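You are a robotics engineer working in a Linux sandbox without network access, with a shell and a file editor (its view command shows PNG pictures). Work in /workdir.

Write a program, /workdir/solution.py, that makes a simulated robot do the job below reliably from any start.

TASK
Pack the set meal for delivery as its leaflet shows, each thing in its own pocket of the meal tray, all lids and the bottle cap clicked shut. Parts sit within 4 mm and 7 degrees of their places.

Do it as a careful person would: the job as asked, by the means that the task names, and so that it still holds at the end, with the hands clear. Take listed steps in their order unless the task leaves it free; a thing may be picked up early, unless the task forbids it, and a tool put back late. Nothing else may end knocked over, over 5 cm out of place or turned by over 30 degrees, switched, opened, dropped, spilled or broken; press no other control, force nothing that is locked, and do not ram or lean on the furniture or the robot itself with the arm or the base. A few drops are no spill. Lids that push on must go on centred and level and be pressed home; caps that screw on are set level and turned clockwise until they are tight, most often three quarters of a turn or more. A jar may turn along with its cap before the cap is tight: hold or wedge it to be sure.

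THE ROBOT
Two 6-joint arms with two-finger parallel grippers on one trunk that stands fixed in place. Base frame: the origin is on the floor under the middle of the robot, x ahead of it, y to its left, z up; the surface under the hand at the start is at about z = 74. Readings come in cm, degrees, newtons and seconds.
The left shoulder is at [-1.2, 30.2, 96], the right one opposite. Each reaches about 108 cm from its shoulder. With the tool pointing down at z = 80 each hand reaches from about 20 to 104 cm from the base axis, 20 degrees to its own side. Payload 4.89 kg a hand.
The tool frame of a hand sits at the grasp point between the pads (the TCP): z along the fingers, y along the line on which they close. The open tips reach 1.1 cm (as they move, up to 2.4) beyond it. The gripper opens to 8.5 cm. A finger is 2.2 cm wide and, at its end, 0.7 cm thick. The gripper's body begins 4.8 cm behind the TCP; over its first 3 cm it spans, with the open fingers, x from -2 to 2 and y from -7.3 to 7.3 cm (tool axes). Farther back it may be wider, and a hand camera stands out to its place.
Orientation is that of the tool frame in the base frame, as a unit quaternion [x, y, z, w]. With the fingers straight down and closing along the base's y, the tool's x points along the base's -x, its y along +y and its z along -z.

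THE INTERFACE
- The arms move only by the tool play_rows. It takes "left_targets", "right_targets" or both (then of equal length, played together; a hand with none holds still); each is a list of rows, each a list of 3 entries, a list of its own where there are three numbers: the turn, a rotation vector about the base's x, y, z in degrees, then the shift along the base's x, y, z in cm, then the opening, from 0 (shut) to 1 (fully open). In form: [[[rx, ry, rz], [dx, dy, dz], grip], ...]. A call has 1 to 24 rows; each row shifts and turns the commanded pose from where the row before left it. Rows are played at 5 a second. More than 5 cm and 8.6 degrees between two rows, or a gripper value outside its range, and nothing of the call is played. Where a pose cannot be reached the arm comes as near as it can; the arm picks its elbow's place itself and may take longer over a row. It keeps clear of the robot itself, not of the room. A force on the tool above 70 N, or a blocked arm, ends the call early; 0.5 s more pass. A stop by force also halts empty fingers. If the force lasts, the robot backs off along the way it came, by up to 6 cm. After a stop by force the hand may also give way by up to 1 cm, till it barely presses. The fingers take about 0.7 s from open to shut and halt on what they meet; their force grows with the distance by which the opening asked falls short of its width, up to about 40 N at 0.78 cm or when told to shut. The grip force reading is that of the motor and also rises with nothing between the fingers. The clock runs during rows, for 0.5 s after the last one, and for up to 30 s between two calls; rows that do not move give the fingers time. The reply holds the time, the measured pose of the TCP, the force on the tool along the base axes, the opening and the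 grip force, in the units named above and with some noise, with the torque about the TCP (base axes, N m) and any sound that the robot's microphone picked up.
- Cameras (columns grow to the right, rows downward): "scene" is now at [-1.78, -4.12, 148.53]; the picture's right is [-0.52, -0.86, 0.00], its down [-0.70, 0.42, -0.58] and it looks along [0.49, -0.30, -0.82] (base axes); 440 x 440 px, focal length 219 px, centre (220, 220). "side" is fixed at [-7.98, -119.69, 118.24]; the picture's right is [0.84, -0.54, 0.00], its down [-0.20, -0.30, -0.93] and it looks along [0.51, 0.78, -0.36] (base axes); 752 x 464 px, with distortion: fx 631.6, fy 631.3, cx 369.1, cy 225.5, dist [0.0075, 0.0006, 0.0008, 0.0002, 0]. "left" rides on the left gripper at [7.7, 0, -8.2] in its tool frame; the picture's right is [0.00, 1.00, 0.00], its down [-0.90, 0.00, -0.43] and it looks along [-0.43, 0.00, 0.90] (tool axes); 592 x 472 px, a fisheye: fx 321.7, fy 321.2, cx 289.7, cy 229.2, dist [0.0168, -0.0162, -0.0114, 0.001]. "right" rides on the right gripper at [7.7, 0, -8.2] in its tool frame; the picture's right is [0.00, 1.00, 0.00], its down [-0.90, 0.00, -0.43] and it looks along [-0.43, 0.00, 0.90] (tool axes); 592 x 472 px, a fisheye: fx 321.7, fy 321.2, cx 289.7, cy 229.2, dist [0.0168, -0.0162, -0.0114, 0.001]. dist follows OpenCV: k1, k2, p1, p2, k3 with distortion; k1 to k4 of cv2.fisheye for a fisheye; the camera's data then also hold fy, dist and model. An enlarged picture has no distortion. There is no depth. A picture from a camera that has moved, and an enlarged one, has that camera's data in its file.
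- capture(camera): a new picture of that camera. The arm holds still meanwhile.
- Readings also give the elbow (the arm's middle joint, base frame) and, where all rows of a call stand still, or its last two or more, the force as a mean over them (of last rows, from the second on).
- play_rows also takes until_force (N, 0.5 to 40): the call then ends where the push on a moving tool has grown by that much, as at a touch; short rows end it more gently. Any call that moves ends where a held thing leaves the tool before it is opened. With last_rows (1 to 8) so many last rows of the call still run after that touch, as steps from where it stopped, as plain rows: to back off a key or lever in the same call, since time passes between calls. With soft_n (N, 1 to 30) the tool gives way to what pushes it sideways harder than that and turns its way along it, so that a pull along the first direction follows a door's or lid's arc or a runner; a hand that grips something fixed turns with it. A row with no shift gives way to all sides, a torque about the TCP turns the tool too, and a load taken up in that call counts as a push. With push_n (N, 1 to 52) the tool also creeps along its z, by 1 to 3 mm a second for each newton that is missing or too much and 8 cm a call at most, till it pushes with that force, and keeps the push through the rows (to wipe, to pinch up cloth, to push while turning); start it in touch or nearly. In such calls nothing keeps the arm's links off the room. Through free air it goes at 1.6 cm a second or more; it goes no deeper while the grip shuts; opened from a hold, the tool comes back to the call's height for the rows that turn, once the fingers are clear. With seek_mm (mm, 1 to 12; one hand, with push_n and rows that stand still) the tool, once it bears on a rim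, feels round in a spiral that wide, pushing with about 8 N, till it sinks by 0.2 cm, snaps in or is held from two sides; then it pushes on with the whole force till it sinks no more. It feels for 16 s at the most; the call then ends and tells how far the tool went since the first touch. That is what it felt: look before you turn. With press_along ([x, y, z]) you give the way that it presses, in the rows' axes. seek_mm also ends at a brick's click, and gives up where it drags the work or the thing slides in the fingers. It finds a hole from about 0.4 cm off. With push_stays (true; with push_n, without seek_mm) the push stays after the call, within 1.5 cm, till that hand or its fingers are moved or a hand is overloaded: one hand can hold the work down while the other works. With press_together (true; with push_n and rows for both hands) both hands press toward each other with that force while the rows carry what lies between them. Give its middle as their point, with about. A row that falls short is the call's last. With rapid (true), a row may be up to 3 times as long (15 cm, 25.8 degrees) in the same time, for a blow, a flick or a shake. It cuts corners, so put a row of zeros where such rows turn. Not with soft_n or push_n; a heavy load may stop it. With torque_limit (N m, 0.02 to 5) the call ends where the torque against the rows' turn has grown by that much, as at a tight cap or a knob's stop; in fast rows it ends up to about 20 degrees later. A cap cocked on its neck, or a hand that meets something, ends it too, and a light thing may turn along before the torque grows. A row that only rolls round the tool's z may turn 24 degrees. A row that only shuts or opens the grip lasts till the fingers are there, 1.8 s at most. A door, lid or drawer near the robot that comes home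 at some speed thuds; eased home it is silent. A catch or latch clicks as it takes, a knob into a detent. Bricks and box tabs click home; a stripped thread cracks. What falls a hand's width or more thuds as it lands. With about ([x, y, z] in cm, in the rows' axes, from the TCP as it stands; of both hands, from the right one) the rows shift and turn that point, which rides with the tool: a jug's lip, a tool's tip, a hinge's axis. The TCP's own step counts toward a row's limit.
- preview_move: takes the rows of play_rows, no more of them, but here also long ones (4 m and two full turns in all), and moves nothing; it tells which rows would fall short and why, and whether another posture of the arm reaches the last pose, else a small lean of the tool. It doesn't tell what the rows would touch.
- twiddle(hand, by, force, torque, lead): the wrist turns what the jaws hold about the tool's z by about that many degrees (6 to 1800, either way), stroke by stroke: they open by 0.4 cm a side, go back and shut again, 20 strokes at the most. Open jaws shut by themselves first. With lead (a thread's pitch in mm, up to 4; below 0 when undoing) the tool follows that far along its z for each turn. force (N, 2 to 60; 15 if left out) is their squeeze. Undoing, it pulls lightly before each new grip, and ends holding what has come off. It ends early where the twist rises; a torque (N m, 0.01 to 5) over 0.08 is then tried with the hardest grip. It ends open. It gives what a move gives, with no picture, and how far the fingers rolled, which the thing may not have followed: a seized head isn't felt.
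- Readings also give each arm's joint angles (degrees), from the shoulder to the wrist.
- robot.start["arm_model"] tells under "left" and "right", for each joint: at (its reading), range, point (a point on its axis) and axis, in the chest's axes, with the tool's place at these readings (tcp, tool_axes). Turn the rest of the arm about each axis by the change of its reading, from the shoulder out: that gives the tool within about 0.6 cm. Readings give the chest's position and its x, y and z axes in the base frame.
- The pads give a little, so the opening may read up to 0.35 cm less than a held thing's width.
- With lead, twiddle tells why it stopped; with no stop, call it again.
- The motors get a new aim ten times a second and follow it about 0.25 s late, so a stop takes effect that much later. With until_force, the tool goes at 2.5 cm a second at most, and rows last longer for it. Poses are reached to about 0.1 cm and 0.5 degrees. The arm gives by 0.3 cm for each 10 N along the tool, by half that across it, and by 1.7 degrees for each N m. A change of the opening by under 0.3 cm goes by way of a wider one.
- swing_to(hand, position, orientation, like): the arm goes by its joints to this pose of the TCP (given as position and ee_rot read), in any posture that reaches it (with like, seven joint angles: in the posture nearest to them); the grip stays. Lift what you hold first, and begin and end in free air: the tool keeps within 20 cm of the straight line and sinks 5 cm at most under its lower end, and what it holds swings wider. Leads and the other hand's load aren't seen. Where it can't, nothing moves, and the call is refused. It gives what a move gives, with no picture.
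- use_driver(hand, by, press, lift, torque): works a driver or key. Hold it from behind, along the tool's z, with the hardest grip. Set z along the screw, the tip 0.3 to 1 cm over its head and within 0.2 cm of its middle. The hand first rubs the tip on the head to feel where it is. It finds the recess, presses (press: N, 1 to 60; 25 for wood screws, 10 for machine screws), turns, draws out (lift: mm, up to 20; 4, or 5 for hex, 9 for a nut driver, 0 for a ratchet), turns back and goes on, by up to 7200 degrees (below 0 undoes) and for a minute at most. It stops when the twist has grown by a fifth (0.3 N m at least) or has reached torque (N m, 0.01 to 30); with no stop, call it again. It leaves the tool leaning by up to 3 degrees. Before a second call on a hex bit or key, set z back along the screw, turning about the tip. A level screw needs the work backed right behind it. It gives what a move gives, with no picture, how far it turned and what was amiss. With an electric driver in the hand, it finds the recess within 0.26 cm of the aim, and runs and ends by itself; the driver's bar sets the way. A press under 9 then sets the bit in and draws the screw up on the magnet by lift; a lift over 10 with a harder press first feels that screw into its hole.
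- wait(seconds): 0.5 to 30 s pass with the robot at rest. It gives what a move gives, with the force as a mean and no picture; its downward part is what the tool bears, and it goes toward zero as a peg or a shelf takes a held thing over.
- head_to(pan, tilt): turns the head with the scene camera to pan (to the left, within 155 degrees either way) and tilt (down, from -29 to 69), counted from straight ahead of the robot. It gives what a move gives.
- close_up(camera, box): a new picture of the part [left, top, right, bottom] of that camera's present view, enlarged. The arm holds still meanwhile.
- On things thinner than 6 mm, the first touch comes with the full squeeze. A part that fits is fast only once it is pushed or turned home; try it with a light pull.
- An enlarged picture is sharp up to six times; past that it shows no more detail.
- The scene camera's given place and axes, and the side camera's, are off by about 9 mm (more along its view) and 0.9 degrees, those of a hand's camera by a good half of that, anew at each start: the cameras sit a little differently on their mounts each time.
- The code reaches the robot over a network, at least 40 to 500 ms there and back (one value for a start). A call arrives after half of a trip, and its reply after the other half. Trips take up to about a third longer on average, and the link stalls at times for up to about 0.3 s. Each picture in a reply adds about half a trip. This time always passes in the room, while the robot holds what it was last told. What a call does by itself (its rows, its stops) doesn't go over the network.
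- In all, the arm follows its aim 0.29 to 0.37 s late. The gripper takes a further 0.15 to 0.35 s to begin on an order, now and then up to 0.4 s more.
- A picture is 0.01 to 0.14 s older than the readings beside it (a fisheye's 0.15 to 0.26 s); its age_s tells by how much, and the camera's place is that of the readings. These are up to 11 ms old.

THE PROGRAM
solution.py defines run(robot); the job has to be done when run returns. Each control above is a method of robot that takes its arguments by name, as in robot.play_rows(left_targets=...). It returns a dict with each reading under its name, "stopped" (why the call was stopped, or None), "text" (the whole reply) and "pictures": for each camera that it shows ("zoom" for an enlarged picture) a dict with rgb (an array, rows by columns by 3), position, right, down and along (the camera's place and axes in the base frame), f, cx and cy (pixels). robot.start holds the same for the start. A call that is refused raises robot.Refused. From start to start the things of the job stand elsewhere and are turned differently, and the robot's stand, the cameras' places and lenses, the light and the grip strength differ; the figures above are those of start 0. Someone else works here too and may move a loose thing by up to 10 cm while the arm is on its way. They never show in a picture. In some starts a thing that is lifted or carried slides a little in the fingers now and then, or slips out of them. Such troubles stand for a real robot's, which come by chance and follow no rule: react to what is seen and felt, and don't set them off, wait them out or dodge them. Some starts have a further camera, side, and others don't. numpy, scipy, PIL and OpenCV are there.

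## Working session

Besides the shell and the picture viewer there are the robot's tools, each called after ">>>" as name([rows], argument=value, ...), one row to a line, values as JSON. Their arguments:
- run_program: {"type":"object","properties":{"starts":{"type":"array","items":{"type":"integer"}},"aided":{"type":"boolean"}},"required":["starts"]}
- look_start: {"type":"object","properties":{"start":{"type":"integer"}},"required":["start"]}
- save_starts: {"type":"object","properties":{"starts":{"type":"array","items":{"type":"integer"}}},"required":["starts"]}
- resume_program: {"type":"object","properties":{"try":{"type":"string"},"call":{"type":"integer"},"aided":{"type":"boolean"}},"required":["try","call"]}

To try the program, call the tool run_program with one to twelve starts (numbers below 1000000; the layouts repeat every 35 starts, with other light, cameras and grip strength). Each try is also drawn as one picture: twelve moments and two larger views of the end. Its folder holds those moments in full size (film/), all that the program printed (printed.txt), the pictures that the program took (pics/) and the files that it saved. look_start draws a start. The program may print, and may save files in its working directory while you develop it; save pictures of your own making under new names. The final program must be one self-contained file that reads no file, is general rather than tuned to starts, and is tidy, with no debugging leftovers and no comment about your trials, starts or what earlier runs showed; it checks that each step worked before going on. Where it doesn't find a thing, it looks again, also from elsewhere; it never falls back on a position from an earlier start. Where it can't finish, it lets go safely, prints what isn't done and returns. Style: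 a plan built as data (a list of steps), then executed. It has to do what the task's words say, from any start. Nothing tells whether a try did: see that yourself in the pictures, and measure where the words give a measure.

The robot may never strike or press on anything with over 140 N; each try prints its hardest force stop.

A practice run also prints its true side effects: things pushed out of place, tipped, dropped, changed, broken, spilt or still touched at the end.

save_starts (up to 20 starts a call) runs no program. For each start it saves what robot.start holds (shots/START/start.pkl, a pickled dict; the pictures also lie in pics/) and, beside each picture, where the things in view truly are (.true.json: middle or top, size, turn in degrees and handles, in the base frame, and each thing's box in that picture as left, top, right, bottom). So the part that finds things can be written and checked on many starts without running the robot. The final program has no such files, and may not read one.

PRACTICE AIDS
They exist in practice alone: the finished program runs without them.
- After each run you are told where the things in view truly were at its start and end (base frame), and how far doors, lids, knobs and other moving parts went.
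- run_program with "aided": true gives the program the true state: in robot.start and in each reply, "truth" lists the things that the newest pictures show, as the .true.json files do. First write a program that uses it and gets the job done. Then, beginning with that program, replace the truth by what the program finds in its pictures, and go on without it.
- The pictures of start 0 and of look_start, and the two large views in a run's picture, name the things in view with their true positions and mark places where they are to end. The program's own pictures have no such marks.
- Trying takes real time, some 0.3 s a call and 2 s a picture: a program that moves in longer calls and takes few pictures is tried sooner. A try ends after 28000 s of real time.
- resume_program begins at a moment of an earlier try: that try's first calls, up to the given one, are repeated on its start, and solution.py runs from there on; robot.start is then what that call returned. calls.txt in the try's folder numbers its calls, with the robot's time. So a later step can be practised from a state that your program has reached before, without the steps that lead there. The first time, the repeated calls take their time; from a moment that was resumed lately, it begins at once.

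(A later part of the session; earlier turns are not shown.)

```bash
cd /workdir && cat src/c_view.py src/d_find.py
```

```text
# ---------------------------------------------------------------- pictures

TABLE_TINT = np.float32([-0.22, 0.125])  # the blue table's chroma under white light


class View:
    """A picture with its camera. `mount` corrects the stated camera pose: a shift and a turn in its own axes."""

    def __init__(self, reply, camera, tool=None, opening=FULL_OPENING, mount=np.zeros(6), cast=np.zeros(2)):
        self.picture = picture = reply["pictures"][camera]
        self.camera, self.tool, self.opening = camera, tool, opening
        self.rgb = np.asarray(picture["rgb"], np.float32)
        self.focal = np.array([picture["f"], picture.get("fy", picture["f"])])
        self.middle = np.array([picture["cx"], picture["cy"]]) - 0.5
        self.fisheye = picture["dist"] if picture.get("model") == "fisheye" else None
        u, _, v = np.linalg.svd(np.stack([picture["right"], picture["down"], picture["along"]], 1))
        self.stated_axes = u @ v
        self.remount(mount)
        self.usable = self.find_usable()
        self.rebalance(cast)

    def remount(self, mount):
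        self.place = np.asarray(self.picture["position"], float) + self.stated_axes @ mount[:3]
        self.axes = self.stated_axes @ Rotation.from_rotvec(mount[3:], degrees=True).as_matrix()

    def stretch(self, angle):
        k, s = self.fisheye, angle * angle
        return 1 + s * (k[0] + s * (k[1] + s * (k[2] + s * k[3])))

    def project(self, points):
        q = (points - self.place) @ self.axes
        if self.fisheye is None:
            scale = 1 / np.maximum(q[..., 2], 1e-3)
        else:
            radius = np.hypot(q[..., 0], q[..., 1]) + 1e-9
            angle = np.minimum(np.arctan2(radius, q[..., 2]), 1.3)
            scale = angle * self.stretch(angle) / radius
        return q[..., :2] * scale[..., None] * self.focal + self.middle

    def rays(self, pixels):
        """Unit rays through pixels, in the camera's own axes."""
        q = (pixels - self.middle) / self.focal
        if self.fisheye is None:
            return lift3(q, 1.0) / length(lift3(q, 1.0))[..., None]
        radius = length(q) + 1e-9
        angle = radius
        for _ in range(8):
            angle = radius / self.stretch(angle)
        return lift3(q * (np.sin(angle) / radius)[..., None], np.cos(angle))

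    def land(self, rays, z):
        """Where rays meet the level plane at height z."""
        way = rays @ self.axes.T
        return self.place[:2] + way[:, :2] * ((z - self.place[2]) / way[:, 2])[:, None]

    def find_usable(self):
        """The pixels that show the room, not the lens's rim or the hand's own gripper."""
        rows, cols = self.rgb.shape[:2]
        usable = np.zeros((rows, cols), np.uint8)
        usable[2:-2, 2:-2] = 1
        if self.fisheye is not None:
            v, u = np.mgrid[:rows, :cols]
            usable[np.hypot(u - self.middle[0], v - self.middle[1]) > 0.97 * self.focal[0]] = 0
        if self.tool is not None:
            for low, high in gripper_boxes(self.opening)[1:]:
                usable[self.silhouette(self.tool.carry(box_points(low - 0.1, high + 0.1, 1.0)))] = 0
        return usable

    def rebalance(self, cast):
        """Takes the camera's colour cast out, and notes how light the table is."""
        gains = np.exp([-cast[0], 0, -cast[1]]).astype(np.float32)
        self.rgb = (np.asarray(self.picture["rgb"], np.float32) + 12) * gains - 12
        rgb = self.rgb[::4, ::4][self.usable[::4, ::4] > 0]
        red, blue = chroma(rgb).T
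        bare = (blue - red > 0.14) & (red < -0.05) & (blue > 0) & (rgb[:, 1] > 50)
        self.table_light = float(np.median(rgb[bare, 1])) if bare.sum() > 100 else 160.0

    def sample(self, points, image=None):
        """What the picture (or an image made from it) shows at a 2-d array of points, and where it shows them."""
        return self.read(self.project(points).astype(np.float32), self.rgb if image is None else image)

    def read(self, pixels, image):
        values = cv2.remap(image, pixels, None, cv2.INTER_LINEAR, borderMode=cv2.BORDER_REPLICATE)
        return values, cv2.remap(self.usable, pixels, None, cv2.INTER_NEAREST) > 0

    def plane(self, grid, z):
        """The pixels of a level grid's cells, and how steeply each is seen (0 to 1)."""
        points = lift3(grid.coarse, z)
        way = self.place - points
        steep = np.clip((way[..., 2] / length(way) - 0.5) / 0.35, 0, 1)
        return grid.refine(self.project(points)), grid.refine(steep)

    def silhouette(self, points):
        mask = np.zeros(self.rgb.shape[:2], np.uint8)
        pixels = np.round(np.clip(self.project(points), -3000, 3000)).astype(np.int32)
        return cv2.fillConvexPoly(mask, cv2.convexHull(pixels), 1) > 0


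def chroma(rgb):
    """Red over green and blue over green, as logarithms: nearly the same in light and in shade."""
    logs = np.log(np.maximum(rgb, 0) + 12.0)
    return np.stack([logs[..., 0] - logs[..., 1], logs[..., 2] - logs[..., 1]], -1)


def colour_cast(views):
    """The commonest chroma among a camera's nearly grey pixels: that of paper and walls."""
    rgb = np.vstack([cv2.blur(view.rgb, (3, 3))[::2, ::2][view.usable[::2, ::2] > 0] for view in views])
    tone = chroma(rgb[(rgb.min(1) > 120) & (rgb.max(1) < 248)])
    not_table = np.exp(10 * np.minimum(tone[:, 0] - tone[:, 1], 0.05))
    counts, *edges = np.histogram2d(*tone.T, bins=np.arange(-0.105, 0.11, 0.01), weights=not_table)
    at = np.unravel_index(ndimage.gaussian_filter(counts, 0.7).argmax(), counts.shape)
    return np.array([edge[i] + 0.005 for edge, i in zip(edges, at)])


def redness(rgb):
    return np.clip((chroma(rgb)[..., 0] - 0.12) / 0.3, 0, 1) * (chroma(rgb)[..., 1] > -0.35) * (rgb[..., 0] > 35)


def correlate(image, kernel):
    return cv2.filter2D(image.astype(np.float32), -1, kernel.astype(np.float32), borderType=cv2.BORDER_CONSTANT)


def peak_along(strength):
    """For each row, where it is strongest (to a fraction of a sample) and how strong; 0 if that is at an end."""
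    rows, best = np.arange(len(strength)), strength.argmax(1)
    inner = np.clip(best, 1, strength.shape[1] - 2)
    before, top, after = (strength[rows, inner + k] for k in (-1, 0, 1))
    shift = np.clip(0.5 * (before - after) / np.minimum(before - 2 * top + after, -1e-6), -0.5, 0.5)
    return inner + shift, np.where(best == inner, top, 0.0)


# ---------------------------------------------------------------- the tray

@dataclass
class Tray:
    xy: np.ndarray
    yaw: float
    top: float

    def to_base(self, local):
        return local @ turn2(self.yaw).T + self.xy

    def to_local(self, xy):
        return (xy - self.xy) @ turn2(self.yaw)

    def gap(self, xy):
        return outside(self.to_local(xy), *TRAY_SIZE)

    def hull(self, margin=0.0):
        rim = self.to_base(outline(*np.add(TRAY_SIZE, 2 * margin), step=3.0)[0])
        return np.vstack([lift3(rim, self.top), lift3(rim, TABLE)])

    def pocket(self, name):
        pocket = POCKETS[name]
        return self.to_base(np.array([pocket.x, pocket.y])), self.yaw + pocket.turn


def tray_pattern(cell):
    """Kernels that weigh the tray's red face against its pockets and surroundings, for each turn."""
    patch = Grid(np.zeros(2), 22, cell).xy
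    kernels = {}
    for yaw in range(-180, 180, 4):
        local = patch @ turn2(yaw)
        edge = outside(local, *TRAY_SIZE)
        face = edge < 0
        for p in POCKETS.values():
            face &= outside((local - (p.x, p.y)) @ turn2(p.turn), p.length, p.width) > 0
        rest = ~face & (edge < 2)
        kernels[yaw] = face / face.sum() - rest / rest.sum()
    return kernels


TRAY_CELL = 0.7
TRAY_PATTERN = tray_pattern(TRAY_CELL)


def spot_tray(view, centre, half, top):
    """The tray's rough pose from the pattern of its red face, and how well that pattern matches (0 to 1)."""
    grid = Grid(centre, half + 22, TRAY_CELL)
    rgb, seen = view.sample(lift3(grid.xy, top))
    evidence = (redness(rgb) - 0.35) * seen
    best = (None, -np.inf)
    for yaw, kernel in TRAY_PATTERN.items():
        score = correlate(evidence, kernel)
        at = np.unravel_index(score.argmax(), score.shape)
        if score[at] > best[1]:
            best = (Tray(grid.xy[at].copy(), float(yaw), top), float(score[at]))
    return best


def tray_contour():
    """Points on the rims of the pockets and of the tray, with normals that point onto the red face."""
    points, normals = outline(*TRAY_SIZE, TRAY_CORNER + 0.3, 0.5)
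    parts = [(points, -normals, "")]
    for name, p in POCKETS.items():
        points, normals = outline(p.length, p.width, 0.5, 0.4)
        parts.append((points @ turn2(p.turn).T + (p.x, p.y), normals @ turn2(p.turn).T, name))
    return (np.vstack([p[0] for p in parts]), np.vstack([p[1] for p in parts]),
            np.concatenate([np.full(len(p[0]), p[2], "U10") for p in parts]))


TRAY_POINTS, TRAY_NORMALS, TRAY_PARTS = tray_contour()


def tray_edges(view, tray, span, wanted):
    """Finds the tray's edges near their expected places: contour indices, rays, and how many were looked for."""
    steps = np.linspace(-span - 0.15, span + 0.15, int((span + 0.15) / 0.02) + 1)
    away = (TRAY_NORMALS * (tray.to_local(view.place[:2]) - TRAY_POINTS)).sum(1) > 0
    index = np.flatnonzero(wanted & ((TRAY_PARTS != "") | away))
    lines = lift3(tray.to_base(TRAY_POINTS[index, None] + TRAY_NORMALS[index, None] * steps[:, None]), tray.top)
    rgb, seen = view.sample(lines)
    rise = ndimage.gaussian_filter1d(rgb[..., 0] - 0.5 * rgb[..., 1], 1.5, axis=1, order=1) / 0.04
    at, strength = peak_along(rise)
    rows = np.arange(len(index))
    face = rgb[rows, np.minimum(at.astype(int) + 6, len(steps) - 1)]
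    good = seen.all(1) & (strength > 25) & (redness(face) > 0.3)
    points = lines[:, 0] + (lines[:, 1] - lines[:, 0]) * at[:, None]
    return index[good], view.rays(view.project(points[good])), int(seen.all(1).sum())


def tray_misfit(view, tray, index, rays):
    return ((tray.to_local(view.land(rays, tray.top)) - TRAY_POINTS[index]) * TRAY_NORMALS[index]).sum(1)


def fit_tray(views, tray, wanted=None, mount=None, spans=(0.5, 0.25, 0.15)):
    """Refines the tray's pose, and the camera's mount if one is given.

    Returns the tray, the mount, the share of its edges in view that agree, and their number.
    """
    wanted = np.ones(len(TRAY_POINTS), bool) if wanted is None else wanted
    first = np.r_[tray.xy, tray.yaw, [] if mount is None else mount]
    centre = np.r_[first[:3], np.zeros(len(first) - 3)]

    def unpack(x):
        for view in views if mount is not None else ():
            view.remount(x[3:])
        return Tray(x[:2].copy(), float(x[2]), tray.top)

    def misfits(x, edges):
        guess = unpack(x)
        return np.concatenate([tray_misfit(v, guess, index, rays) for v, (index, rays, _) in zip(views, edges)])

    x = first
    for span in spans:
        edges = [tray_edges(view, unpack(x), span, wanted) for view in views]
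        x = least_squares(lambda x: np.r_[misfits(x, edges) / (0.2 * span), x - centre], x, loss="cauchy", max_nfev=30).x
    agree = int((np.abs(misfits(x, edges)) < 0.1).sum())
    return unpack(x), x[3:], agree / max(sum(e[2] for e in edges), 1), agree


# ---------------------------------------------------------------- the things

LEAST_MATCH = 0.3


@dataclass(eq=False)
class Thing:
    kind: Kind
    xy: np.ndarray
    yaw: float
    foot: float
    score: float = 1.0

    @property
    def pose(self):
        return Pose(lift3(self.xy, self.foot), turn3("z", self.yaw))

    @property
    def top(self):
        return self.foot + self.kind.height

    def hull(self, margin=0.0):
        return self.pose.carry(self.kind.corners(margin))

    def gap(self, xy):
        """Distance of points from its footprint."""
        return outside((xy - self.xy) @ turn2(self.yaw), self.kind.length, self.kind.width)


def colour_features(rgb, table_light):
    tone = chroma(rgb)
    light = np.log((rgb[..., 0] + rgb[..., 1] + rgb[..., 2] + 36) / (3 * table_light + 28))
    return np.concatenate([tone, light[..., None], (tone @ TABLE_TINT / (TABLE_TINT @ TABLE_TINT))[..., None]], -1)


def within(value, limits, softness):
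    return np.clip(np.minimum(value - limits[0], limits[1] - value) / softness + 0.5, 0, 1)


def colour_match(features, colour):
    match = (within(length(features[..., :2]), colour.saturation, 0.07)
             * within(features[..., 2], colour.light, 0.12) * within(features[..., 3], colour.tint, 0.25))
    if colour.hue:
        middle = np.mean(colour.hue)
        match = match * within(middle + wrap(bearing(features[..., :2]) - middle), colour.hue, 10.0)
    return match


def bare_table(view, tint=0.33):
    """The pixels that show nothing but the table: of its tint, and without outlines."""
    rgb = cv2.GaussianBlur(view.rgb, (0, 0), 1.0)
    clipped = view.picture["rgb"][..., 2] > 245
    rgb[..., 2] = np.where(clipped, np.maximum(rgb[..., 2], 1.7 * rgb[..., 1] - 0.7 * rgb[..., 0]), rgb[..., 2])
    features = colour_features(rgb, view.table_light)
    astray = length(features[..., :2] - features[..., 3:] * TABLE_TINT)
    slope = np.hypot(*np.gradient(features[..., 2]))
    return (features[..., 3] > tint) & (astray < 0.08) & (features[..., 2] > -1.0) & (slope < 0.022) & (view.usable > 0)


def bare_share(views, grid, tint):
    """For each cell, the share of the views of it that show bare table there."""
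    votes = count = 0
    for view in views:
        bare, seen = view.read(view.plane(grid, TABLE)[0], bare_table(view, tint).astype(np.float32))
        votes, count = votes + bare * seen, count + seen
    return votes / np.maximum(count, 1)


class Layer:
    """What several views agree on in one level plane: colours, and edges with their (doubled) direction."""

    def __init__(self, views, grid, z):
        colours, edges = np.zeros((grid.size, grid.size, 4), np.float32), np.zeros((grid.size, grid.size, 2), np.float32)
        weight = np.zeros((grid.size, grid.size), np.float32)
        for view in views:
            pixels, steep = view.plane(grid, z)
            rgb, seen = view.read(pixels, view.rgb)
            trust = cv2.erode(seen.astype(np.float32), np.ones((5, 5))) * steep ** 2
            if not trust.any():
                continue
            left, top, wide, high = cv2.boundingRect((trust > 0).astype(np.uint8))
            part = np.s_[top:top + high, left:left + wide]
            rgb, trust = cv2.GaussianBlur(rgb[part], (0, 0), 0.7), trust[part]
            dx, dy = (cv2.Sobel(rgb, -1, *order, scale=1 / 8) for order in ((1, 0), (0, 1)))
            xx, yy, xy = (np.einsum("ijk,ijk->ij", a, b) for a, b in ((dx, dx), (dy, dy), (dx, dy)))
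            colours[part] += colour_features(rgb, view.table_light) * trust[..., None]
            edges[part] += np.stack([xx - yy, 2 * xy], -1) * (trust / (xx + yy + 80.0))[..., None]
            weight[part] += trust
        self.grid, self.seen = grid, weight > 1e-3
        self.colours, self.edges = (total / np.maximum(weight, 1e-4)[..., None] for total in (colours, edges))

    def match(self, face, yaws):
        """For each turn, a map of how well this face fits at each cell (0 to 1)."""
        cell = self.grid.cell
        patch = Grid(np.zeros(2), np.hypot(face.length, face.width) / 2 + 1.6, cell).xy
        coloured = colour_match(self.colours, face.colour) * self.seen
        narrow = face.width or face.length
        for yaw in yaws:
            edge = outside(patch @ turn2(yaw), face.length, face.width)
            slope = np.stack(np.gradient(edge)[::-1], -1)
            line = np.exp(-(edge / (0.8 * cell)) ** 2)
            double = heading(2 * bearing(slope)) * (line / line.sum())[..., None]
            core, halo = edge < -0.15 * narrow, (edge > min(0.5, 0.2 * narrow)) & (edge < min(1.5, 0.6 * narrow))
            crisp = sum(correlate(self.edges[..., k], double[..., k]) for k in (0, 1))
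            blob = correlate(coloured, core / core.sum() - face.apart * halo / halo.sum())
            yield np.maximum(crisp, 0) ** face.crisp * np.maximum(blob, 0) ** (1 - face.crisp)


def spot_things(views, kinds, grid, foot, allowed=True):
    """The likeliest places of things of these kinds that stand at height `foot`, best first."""
    layers = {z: Layer(views, grid, foot + z) for z in {face.z for kind in kinds for face in kind.faces}}
    bare = np.minimum(4 * bare_share(views, grid, 0.4), 1)
    found = []
    for kind in kinds:
        yaws = np.arange(0, 180, min(8.0, 60 / kind.length) if kind.width else 180)
        best, turns = np.zeros((2, grid.size, grid.size))
        for yaw, *scores in zip(yaws, *(layers[face.z].match(face, yaws) for face in kind.faces)):
            score = np.prod(scores, 0) ** (1 / len(scores)) * allowed
            turns[score > best] = yaw
            best = np.maximum(best, score)
        for _ in range(kind.count + 7):
            at = np.unravel_index(best.argmax(), best.shape)
            thing = Thing(kind, grid.xy[at].copy(), float(turns[at]), foot, float(best[at]))
            gap = thing.gap(grid.xy)
            best[gap < 1.0] = 0
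            if foot == TABLE:
                thing.score *= min(0.3 + 1.4 * bare[(gap > 1.0) & (gap < 2.5)].mean(), 1)
            found.append(thing)
    return sorted(found, key=lambda thing: -thing.score)


def choose_apart(candidates, wanted, standing):
    """The best candidates that make up the wanted kinds without overlapping each other or what is known to stand."""
    chosen, wanted = [], list(wanted)
    for thing in candidates:
        clear = all(other.gap(thing.hull(-0.3)[:, :2]).min() > 0 and thing.gap(other.xy) > 0 for other in standing + chosen)
        if thing.kind in wanted and thing.score > LEAST_MATCH and clear:
            wanted.remove(thing.kind)
            chosen.append(thing)
    return chosen


def visible_edges(view, kind, pose):
    """The pixels of a thing's rings, their outward normals in the picture, the ring points and their shading."""
    eye = pose.inverse().carry(view.place)
    parts = []
    for ring in kind.rings:
        points, normals = outline(ring.length, ring.width, ring.corner + 0.1, 0.15)
        toward = eye - lift3(points, ring.z)
        facing = (normals * toward[:, :2]).sum(1) / length(toward)
        keep = {"all": facing < 2, "far": facing < 0.0, "near": facing > 0.12}[ring.side]
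        parts.append((lift3(points, ring.z)[keep], lift3(normals, 0.0)[keep], np.full(keep.sum(), ring.inside)))
    points, normals, shading = (np.concatenate(part) for part in zip(*parts))
    pixels = view.project(pose.carry(points))
    along = view.project(pose.carry(points + 0.01 * np.cross((0, 0, 1), normals))) - pixels
    across = along[:, ::-1] * (1, -1) / length(along)[:, None]
    across *= np.sign(((view.project(pose.carry(points + 0.01 * normals)) - pixels) * across).sum(1))[:, None]
    seen = view.read(pixels[None].astype(np.float32), view.rgb)[1][0]
    return pixels[seen], across[seen], points[seen], shading[seen]


def edge_strength(view, pixels, across, shading, steps):
    """How clear an edge of the right shading is (0 to 1), at these pixel steps along each normal."""
    lines = pixels[:, None] + across[:, None] * steps[:, None]
    along = across[:, None, ::-1] * (1, -1)
    rgb = sum(view.read((lines + k * along).astype(np.float32), view.rgb)[0] for k in (-1.5, 0, 1.5)) / 3
    slope = ndimage.gaussian_filter1d(rgb, 1.6, axis=1, order=1) / (steps[1] - steps[0])
    strength = np.where(shading[:, None] == 0, length(slope), np.maximum(-shading[:, None] * slope.sum(-1) / 3 ** 0.5, 0))
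    return strength / (strength + 12.0)


def moved(pose, twist, pivot):
    """The pose shifted by twist[:3] and turned by twist[3:] about a point."""
    turn = Rotation.from_rotvec(twist[3:], degrees=True).as_matrix()
    return Pose(turn @ (pose.place - pivot) + pivot + twist[:3], turn @ pose.axes)


def fit_thing(view, kind, pose, freedoms, pivot=None):
    """Lays a thing's rings onto the picture's edges. Each freedom is the largest twist it may have been moved by.

    Returns its pose and the share of its rings in view that lie on an edge.
    """
    freedoms, pivot = np.array(freedoms, float), pose.place if pivot is None else pivot
    amounts = np.zeros(len(freedoms))
    for scope in (1.0, 0.25, 0.0, 0.0):
        guess = moved(pose, amounts @ freedoms, pivot)
        pixels, across, points, shading = visible_edges(view, kind, guess)
        if len(pixels) < 12:
            return pose, 0.0
        effect = np.stack([((view.project(moved(guess, 0.01 * twist, pivot).carry(points)) - pixels) * across).sum(1)
                           for twist in freedoms], 1) * 100
        reach = np.abs(effect).max(0) * scope
        steps = np.arange(-np.ceil(reach.sum()) - 5, np.ceil(reach.sum()) + 5.1, 0.5)
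        strength = edge_strength(view, pixels, across, shading, steps)
        if scope:
            axes = [np.linspace(-scope, scope, 2 * int(min(np.ceil(r / 1.2), 16 if len(reach) < 4 else 5)) + 1) for r in reach]
            trials = np.stack(np.meshgrid(*axes), -1).reshape(-1, len(axes))
            at = np.round((trials @ effect[::2].T - steps[0]) * 2).astype(int)
            fits = strength[np.arange(0, len(pixels), 2), at].mean(1) - 0.01 * ((amounts + trials) ** 2).sum(1)
            amounts = amounts + trials[fits.argmax()]
        else:
            at, clear = peak_along(strength[:, 5:-5])
            offsets = steps[5] + at / 2
            change = least_squares(lambda d: np.r_[clear * (effect @ d - offsets), 0.3 * (amounts + d)],
                                   np.zeros(len(amounts)), loss="cauchy", f_scale=0.4).x
            amounts = amounts + change
    agree = (np.abs(effect @ change - offsets) < 1.2) & (clear > 0.2)
    return moved(pose, amounts @ freedoms, pivot), float(agree.mean())


def fit_standing(view, thing, shift, turn):
    """The thing as this view shows it, if it stands within `shift` and `turn` of where it is believed to be."""
    freedoms = [(shift, 0, 0, 0, 0, 0), (0, shift, 0, 0, 0, 0)] + [(0, 0, 0, 0, 0, turn)] * bool(thing.kind.width)
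    pose, share = fit_thing(view, thing.kind, thing.pose, freedoms)
    return replace(thing, xy=pose.place[:2], yaw=float(bearing(pose.axes[:2, 0])), score=share)
```

```bash
cd /workdir && cat src/e_arm.py src/f_room.py
```

```text
# ---------------------------------------------------------------- the arms

ROW_SHIFT, ROW_TURN, MOST_ROWS = 4.4, 8.0, 24
STILL = (np.zeros(3), np.zeros(3))


class Link:
    """The robot, its newest readings and the clicks heard so far."""

    def __init__(self, robot):
        self.robot, self.reading, self.clicks = robot, robot.start, 0

    def call(self, control, **arguments):
        try:
            self.reading = getattr(self.robot, control)(**arguments)
        except self.robot.Refused as refusal:
            raise Trouble(f"{control} was refused: {refusal}") from refusal
        self.clicks += any(word in str(self.reading.get("heard")) for word in ("snap", "click"))
        odd(self.reading, arguments)  #dbg
        return self.reading


class Arm:
    """One arm: what it can reach, and its moves."""

    def __init__(self, link, hand):
        self.link, self.hand = link, hand
        self.mount, self.cast, self.calibrated = np.zeros(6), np.zeros(2), False
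        self.opening = FULL_OPENING
        start = link.robot.start
        self.first_view = View(start, hand, self.pose)
        model = start["arm_model"][hand]
        points, axes = np.array(model["point"]) + start["chest position"], np.array(model["axis"])
        across = axes[1]
        self.base = lift3(points[0, :2], points[1, 2])
        self.upper, self.fore = (length(np.cross(points[b] - points[a], across)) for a, b in ((1, 3), (3, 4)))
        self.wrist_step = abs((points[6] - points[5]) @ axes[5])
        self.tool_length = abs((np.add(model["tcp"], start["chest position"]) - points[5]) @ axes[6])
        self.offset = (points[5] - self.base) @ across

    @property
    def pose(self):
        reading = self.link.reading
        return Pose(np.array(reading[self.hand + "_position"], float),
                    Rotation.from_quat(reading[self.hand + "_ee_rot"]).as_matrix())

    @property
    def width(self):
        return self.link.reading[self.hand + "_opening"]

    @property
    def force(self):
        reading = self.link.reading
        return np.array(reading.get(self.hand + "_mean force", reading[self.hand + "_wrist_force"]), float)

    def posture(self, pose):
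        """For tool poses: the room left to the ends of reach, the last and first joints' angles, and the joints' places."""
        along, ahead_axis = pose.axes[..., 2], pose.axes[..., 0]
        wrist = pose.place - self.tool_length * along
        radius = np.maximum(length(wrist[..., :2] - self.base[:2]), abs(self.offset) + 0.01)
        swing = bearing(wrist - self.base) - np.degrees(np.arcsin(self.offset / radius))
        out, across = lift3(heading(swing), 0.0), lift3(heading(swing + 90), 0.0)
        step = np.cross(along, across)
        step /= length(step)[..., None]
        bend = wrist - self.wrist_step * step
        ahead, up = ((bend - self.base) * out).sum(-1), bend[..., 2] - self.base[2]
        span = np.hypot(ahead, up)
        spare = np.minimum(self.upper + self.fore - 0.3 - span, np.minimum(span - 17.0, ahead - 6.0))
        roll = np.degrees(np.arctan2((np.cross(ahead_axis, step) * along).sum(-1), -(step * ahead_axis).sum(-1)))
        rise = np.arctan2(up, ahead) + np.arccos(
            np.clip((self.upper ** 2 + span ** 2 - self.fore ** 2) / (2 * self.upper * span), -1, 1))
        elbow = self.base + self.upper * (out * np.cos(rise)[..., None] + np.multiply.outer(np.sin(rise), (0, 0, 1)))
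        return spare, roll, swing, np.stack([elbow, bend - self.offset * across, bend, wrist], -2)

    def reaches(self, pose):
        spare, roll = self.posture(pose)[:2]
        return bool(spare > 0 and abs(roll) < 172)

    def within_reach(self, pose):
        """The pose, drawn toward the middle of the arm's range as far as it takes to reach it."""
        offset = lift3(pose.place[:2] - self.base[:2], 0.0)
        way = offset / length(offset) * np.sign(58.0 - length(offset))
        trials = pose.shifted(np.outer(np.arange(0, 32, 0.25), way))
        spare = self.posture(Pose(trials.place, np.broadcast_to(pose.axes, (128, 3, 3))))[0]
        return Pose(trials.place[np.argmax(spare > 0)], pose.axes)

    def arc(self, start, goal, inward=0.0):
        """Poses from one to the other, round the arm's base and without winding the wrist past its stop."""
        ends = []
        for pose in (start, goal):
            swing = self.posture(pose)[2]
            offset = pose.place[:2] - self.base[:2]
            ends.append([length(offset), bearing(offset), pose.place[2], swing + wrap(pose.yaw - swing), pose.lean])
        a, b = np.array(ends)
        way = np.hypot(max(a[0], b[0]) * np.radians(b[1] - a[1]), np.hypot(b[0] - a[0], b[2] - a[2])) + 2 * inward
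        count = int(np.ceil(max(way / 4.0, np.hypot(b[3] - a[3], b[4] - a[4]) / 7.7, 1)))
        stations = np.linspace(a, b, count + 1)
        stations[:, 0] -= inward * np.sin(np.linspace(0, np.pi, count + 1))
        return [self.within_reach(Pose.of(lift3(self.base[:2] + r * heading(angle), z), yaw, lean))
                for r, angle, z, yaw, lean in stations]

    def rows_through(self, poses, stride=ROW_SHIFT):
        rows, last = [], self.pose
        for pose in poses:
            shift = pose.place - last.place
            turn = Rotation.from_matrix(pose.axes @ last.axes.T).as_rotvec(degrees=True)
            count = int(np.ceil(max(length(shift) / stride, length(turn) / ROW_TURN, 1)))
            rows += [(turn / count, shift / count)] * count
            last = pose
        return rows

    def play(self, rows, **options):
        """Plays (turn, shift) rows with the present grip; returns why they were cut short, or None."""
        grip = min(self.opening / FULL_OPENING, 1.0)
        rows = [[np.round(turn, 4).tolist(), np.round(shift, 4).tolist(), grip] for turn, shift in rows]
        for first in range(0, len(rows), MOST_ROWS):
            reply = self.link.call("play_rows", **{self.hand + "_targets": rows[first:first + MOST_ROWS]}, **options)
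            if reply["stopped"]:
                return reply["stopped"]
        return None

    def follow(self, poses, stride=ROW_SHIFT):
        """Moves through free air and comes to rest."""
        stopped = self.play(self.rows_through(poses, stride) + [STILL])
        if stopped or length(self.pose.place - poses[-1].place) > 1.5:
            raise Trouble(f"the {self.hand} arm did not get through ({stopped})")

    def settle(self, goal, stride=2.0):
        """Moves straight to a pose nearby and takes out what is left of the error."""
        for _ in range(4):
            error = goal.inverse() @ self.pose
            if length(error.place) < 0.05 and Rotation.from_matrix(error.axes).magnitude() < np.radians(0.15):
                return
            self.follow([goal], stride)

    def lower(self, z, force, stride):
        """Goes straight down to height z, or until something pushes back; says whether it did."""
        return bool(self.play(self.rows_through([self.pose.at_height(z)], stride), until_force=force))

    def set_opening(self, opening):
        self.opening = opening
        self.play([STILL])

    def look(self):
        reply = self.link.robot.capture(camera=self.hand)
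        keep(self, reply)  #dbg
        return View(reply, self.hand, self.pose, self.width, self.mount, self.cast)


# ---------------------------------------------------------------- the table and what stands on it

WORK_RADIUS = 60.0  # the meal's things are looked for within this distance of the tray
TALLEST = 26.0  # what cannot be seen through is taken to be this tall


def convex_depth(cells):
    """Signed distance, in cells, from the border of their convex hull; positive inside."""
    hull = np.zeros(cells.shape, np.uint8)
    cv2.fillConvexPoly(hull, cv2.convexHull(np.argwhere(cells)[:, ::-1].astype(np.int32)), 1)
    return ndimage.distance_transform_edt(hull) - ndimage.distance_transform_edt(1 - hull)


class Room:
    """The tray, the meal's things, the table's outline, and the heights of all that does not belong to the meal."""

    def __init__(self, tray):
        self.tray, self.loose, self.done, self.ignored = tray, [], [], []
        self.grid = Grid(tray.xy.copy(), 76.0, 1.0)
        self.depth = -tray.gap(self.grid.xy)
        self.set_heights(np.where(self.depth > -4, 0.0, TALLEST))

    def seat(self, step):
        """The thing of this step as it sits when packed."""
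        kind, foot = KINDS[step.kind], TABLE + POCKET_FLOOR
        if step.onto:
            foot += KINDS[step.onto].height - kind.sink
        return Thing(kind, *self.tray.pocket(step.onto or step.kind), foot)

    @property
    def packed(self):
        return [self.seat(step) for step in self.done]

    def without(self, thing):
        """The same room, less whatever stands just where this thing does."""
        room = copy(self)
        room.ignored = self.ignored + [thing.xy]
        return room

    def set_heights(self, heights):
        self.heights = heights
        solid = (np.arange(TALLEST + 14)[:, None, None] <= heights) & (heights > 0)
        self.distances = ndimage.distance_transform_edt(~solid) - ndimage.distance_transform_edt(solid) + solid - 0.5

    def trace_table(self, views):
        """Finds how far inside the table's edge each cell lies."""
        bare = ndimage.binary_opening(bare_share(views, self.grid, 0.45) > 0.3, np.ones((2, 2)))
        labels, _ = ndimage.label(ndimage.binary_dilation(bare, iterations=2))
        table = bare & np.isin(labels, labels[bare & (self.tray.gap(self.grid.xy) < 8)])
        for thing in [self.tray] + self.loose:
            table |= thing.gap(self.grid.xy) < 0
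        self.depth = convex_depth(table)

    def carve(self, views, bases):
        """Space is free where a view looks through it at the bare table, the tray or one of the meal's things."""
        free = np.zeros((int(TALLEST), self.grid.size, self.grid.size), bool)
        for view in views:
            clear = bare_table(view)
            for thing in [self.tray] + self.loose + self.packed:
                clear |= view.silhouette(thing.hull(1.0))
            clear = cv2.erode(clear.astype(np.uint8), np.ones((5, 5)))
            for z, level in enumerate(free, 1):
                values, seen = view.read(view.plane(self.grid, TABLE + z)[0], clear)
                level |= seen & (values > 0)
        heights = np.cumprod(~free, 0).sum(0) * (self.depth > 3)
        heights *= ndimage.binary_dilation(heights > 3, iterations=2) | ndimage.binary_opening(heights > 0, np.ones((4, 4)))
        near = self.depth > -12
        for base in bases:
            near |= length(self.grid.xy - base[:2]) < 50
        self.set_heights(np.where(convex_depth(near) > 0, heights, TALLEST))

    def distance(self, points):
        """How far points are from everything but the table's top."""
        cells = np.moveaxis((points - lift3(self.grid.xy[0, 0], TABLE))[..., ::-1], -1, 0)
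        distance = ndimage.map_coordinates(self.distances, cells, order=1, mode="nearest")
        for thing in [self.tray] + self.loose + self.packed:
            if all(length(thing.xy - xy) > 0.01 for xy in self.ignored):
                aside, above = thing.gap(points[..., :2]), points[..., 2] - thing.top
                distance = np.minimum(distance, np.where((aside > 0) & (above > 0), np.hypot(aside, above),
                                                         np.maximum(aside, above)))
        return distance

    def clearance(self, arm, poses, opening, load=None):
        """For each tool pose, the least gap left by the hand, the arm and the load (points in the tool frame)."""
        points, radii = hand_shape(round(opening, 1))
        if load is not None:
            points, radii = np.vstack([points, load]), np.r_[radii, np.zeros(len(load))]
        points = poses.place[:, None] + np.einsum("kij,nj->kni", poses.axes, points)
        points = np.concatenate([points, ARM_BLEND @ arm.posture(poses)[3]], 1)
        radii = np.r_[radii, np.full(len(ARM_BLEND), 6.0)]
        over_table = points[..., 2] - TABLE + np.where(radii > 0, 0.0, 1.0)
        return (np.minimum(self.distance(points), over_table) - radii).min(1)
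```

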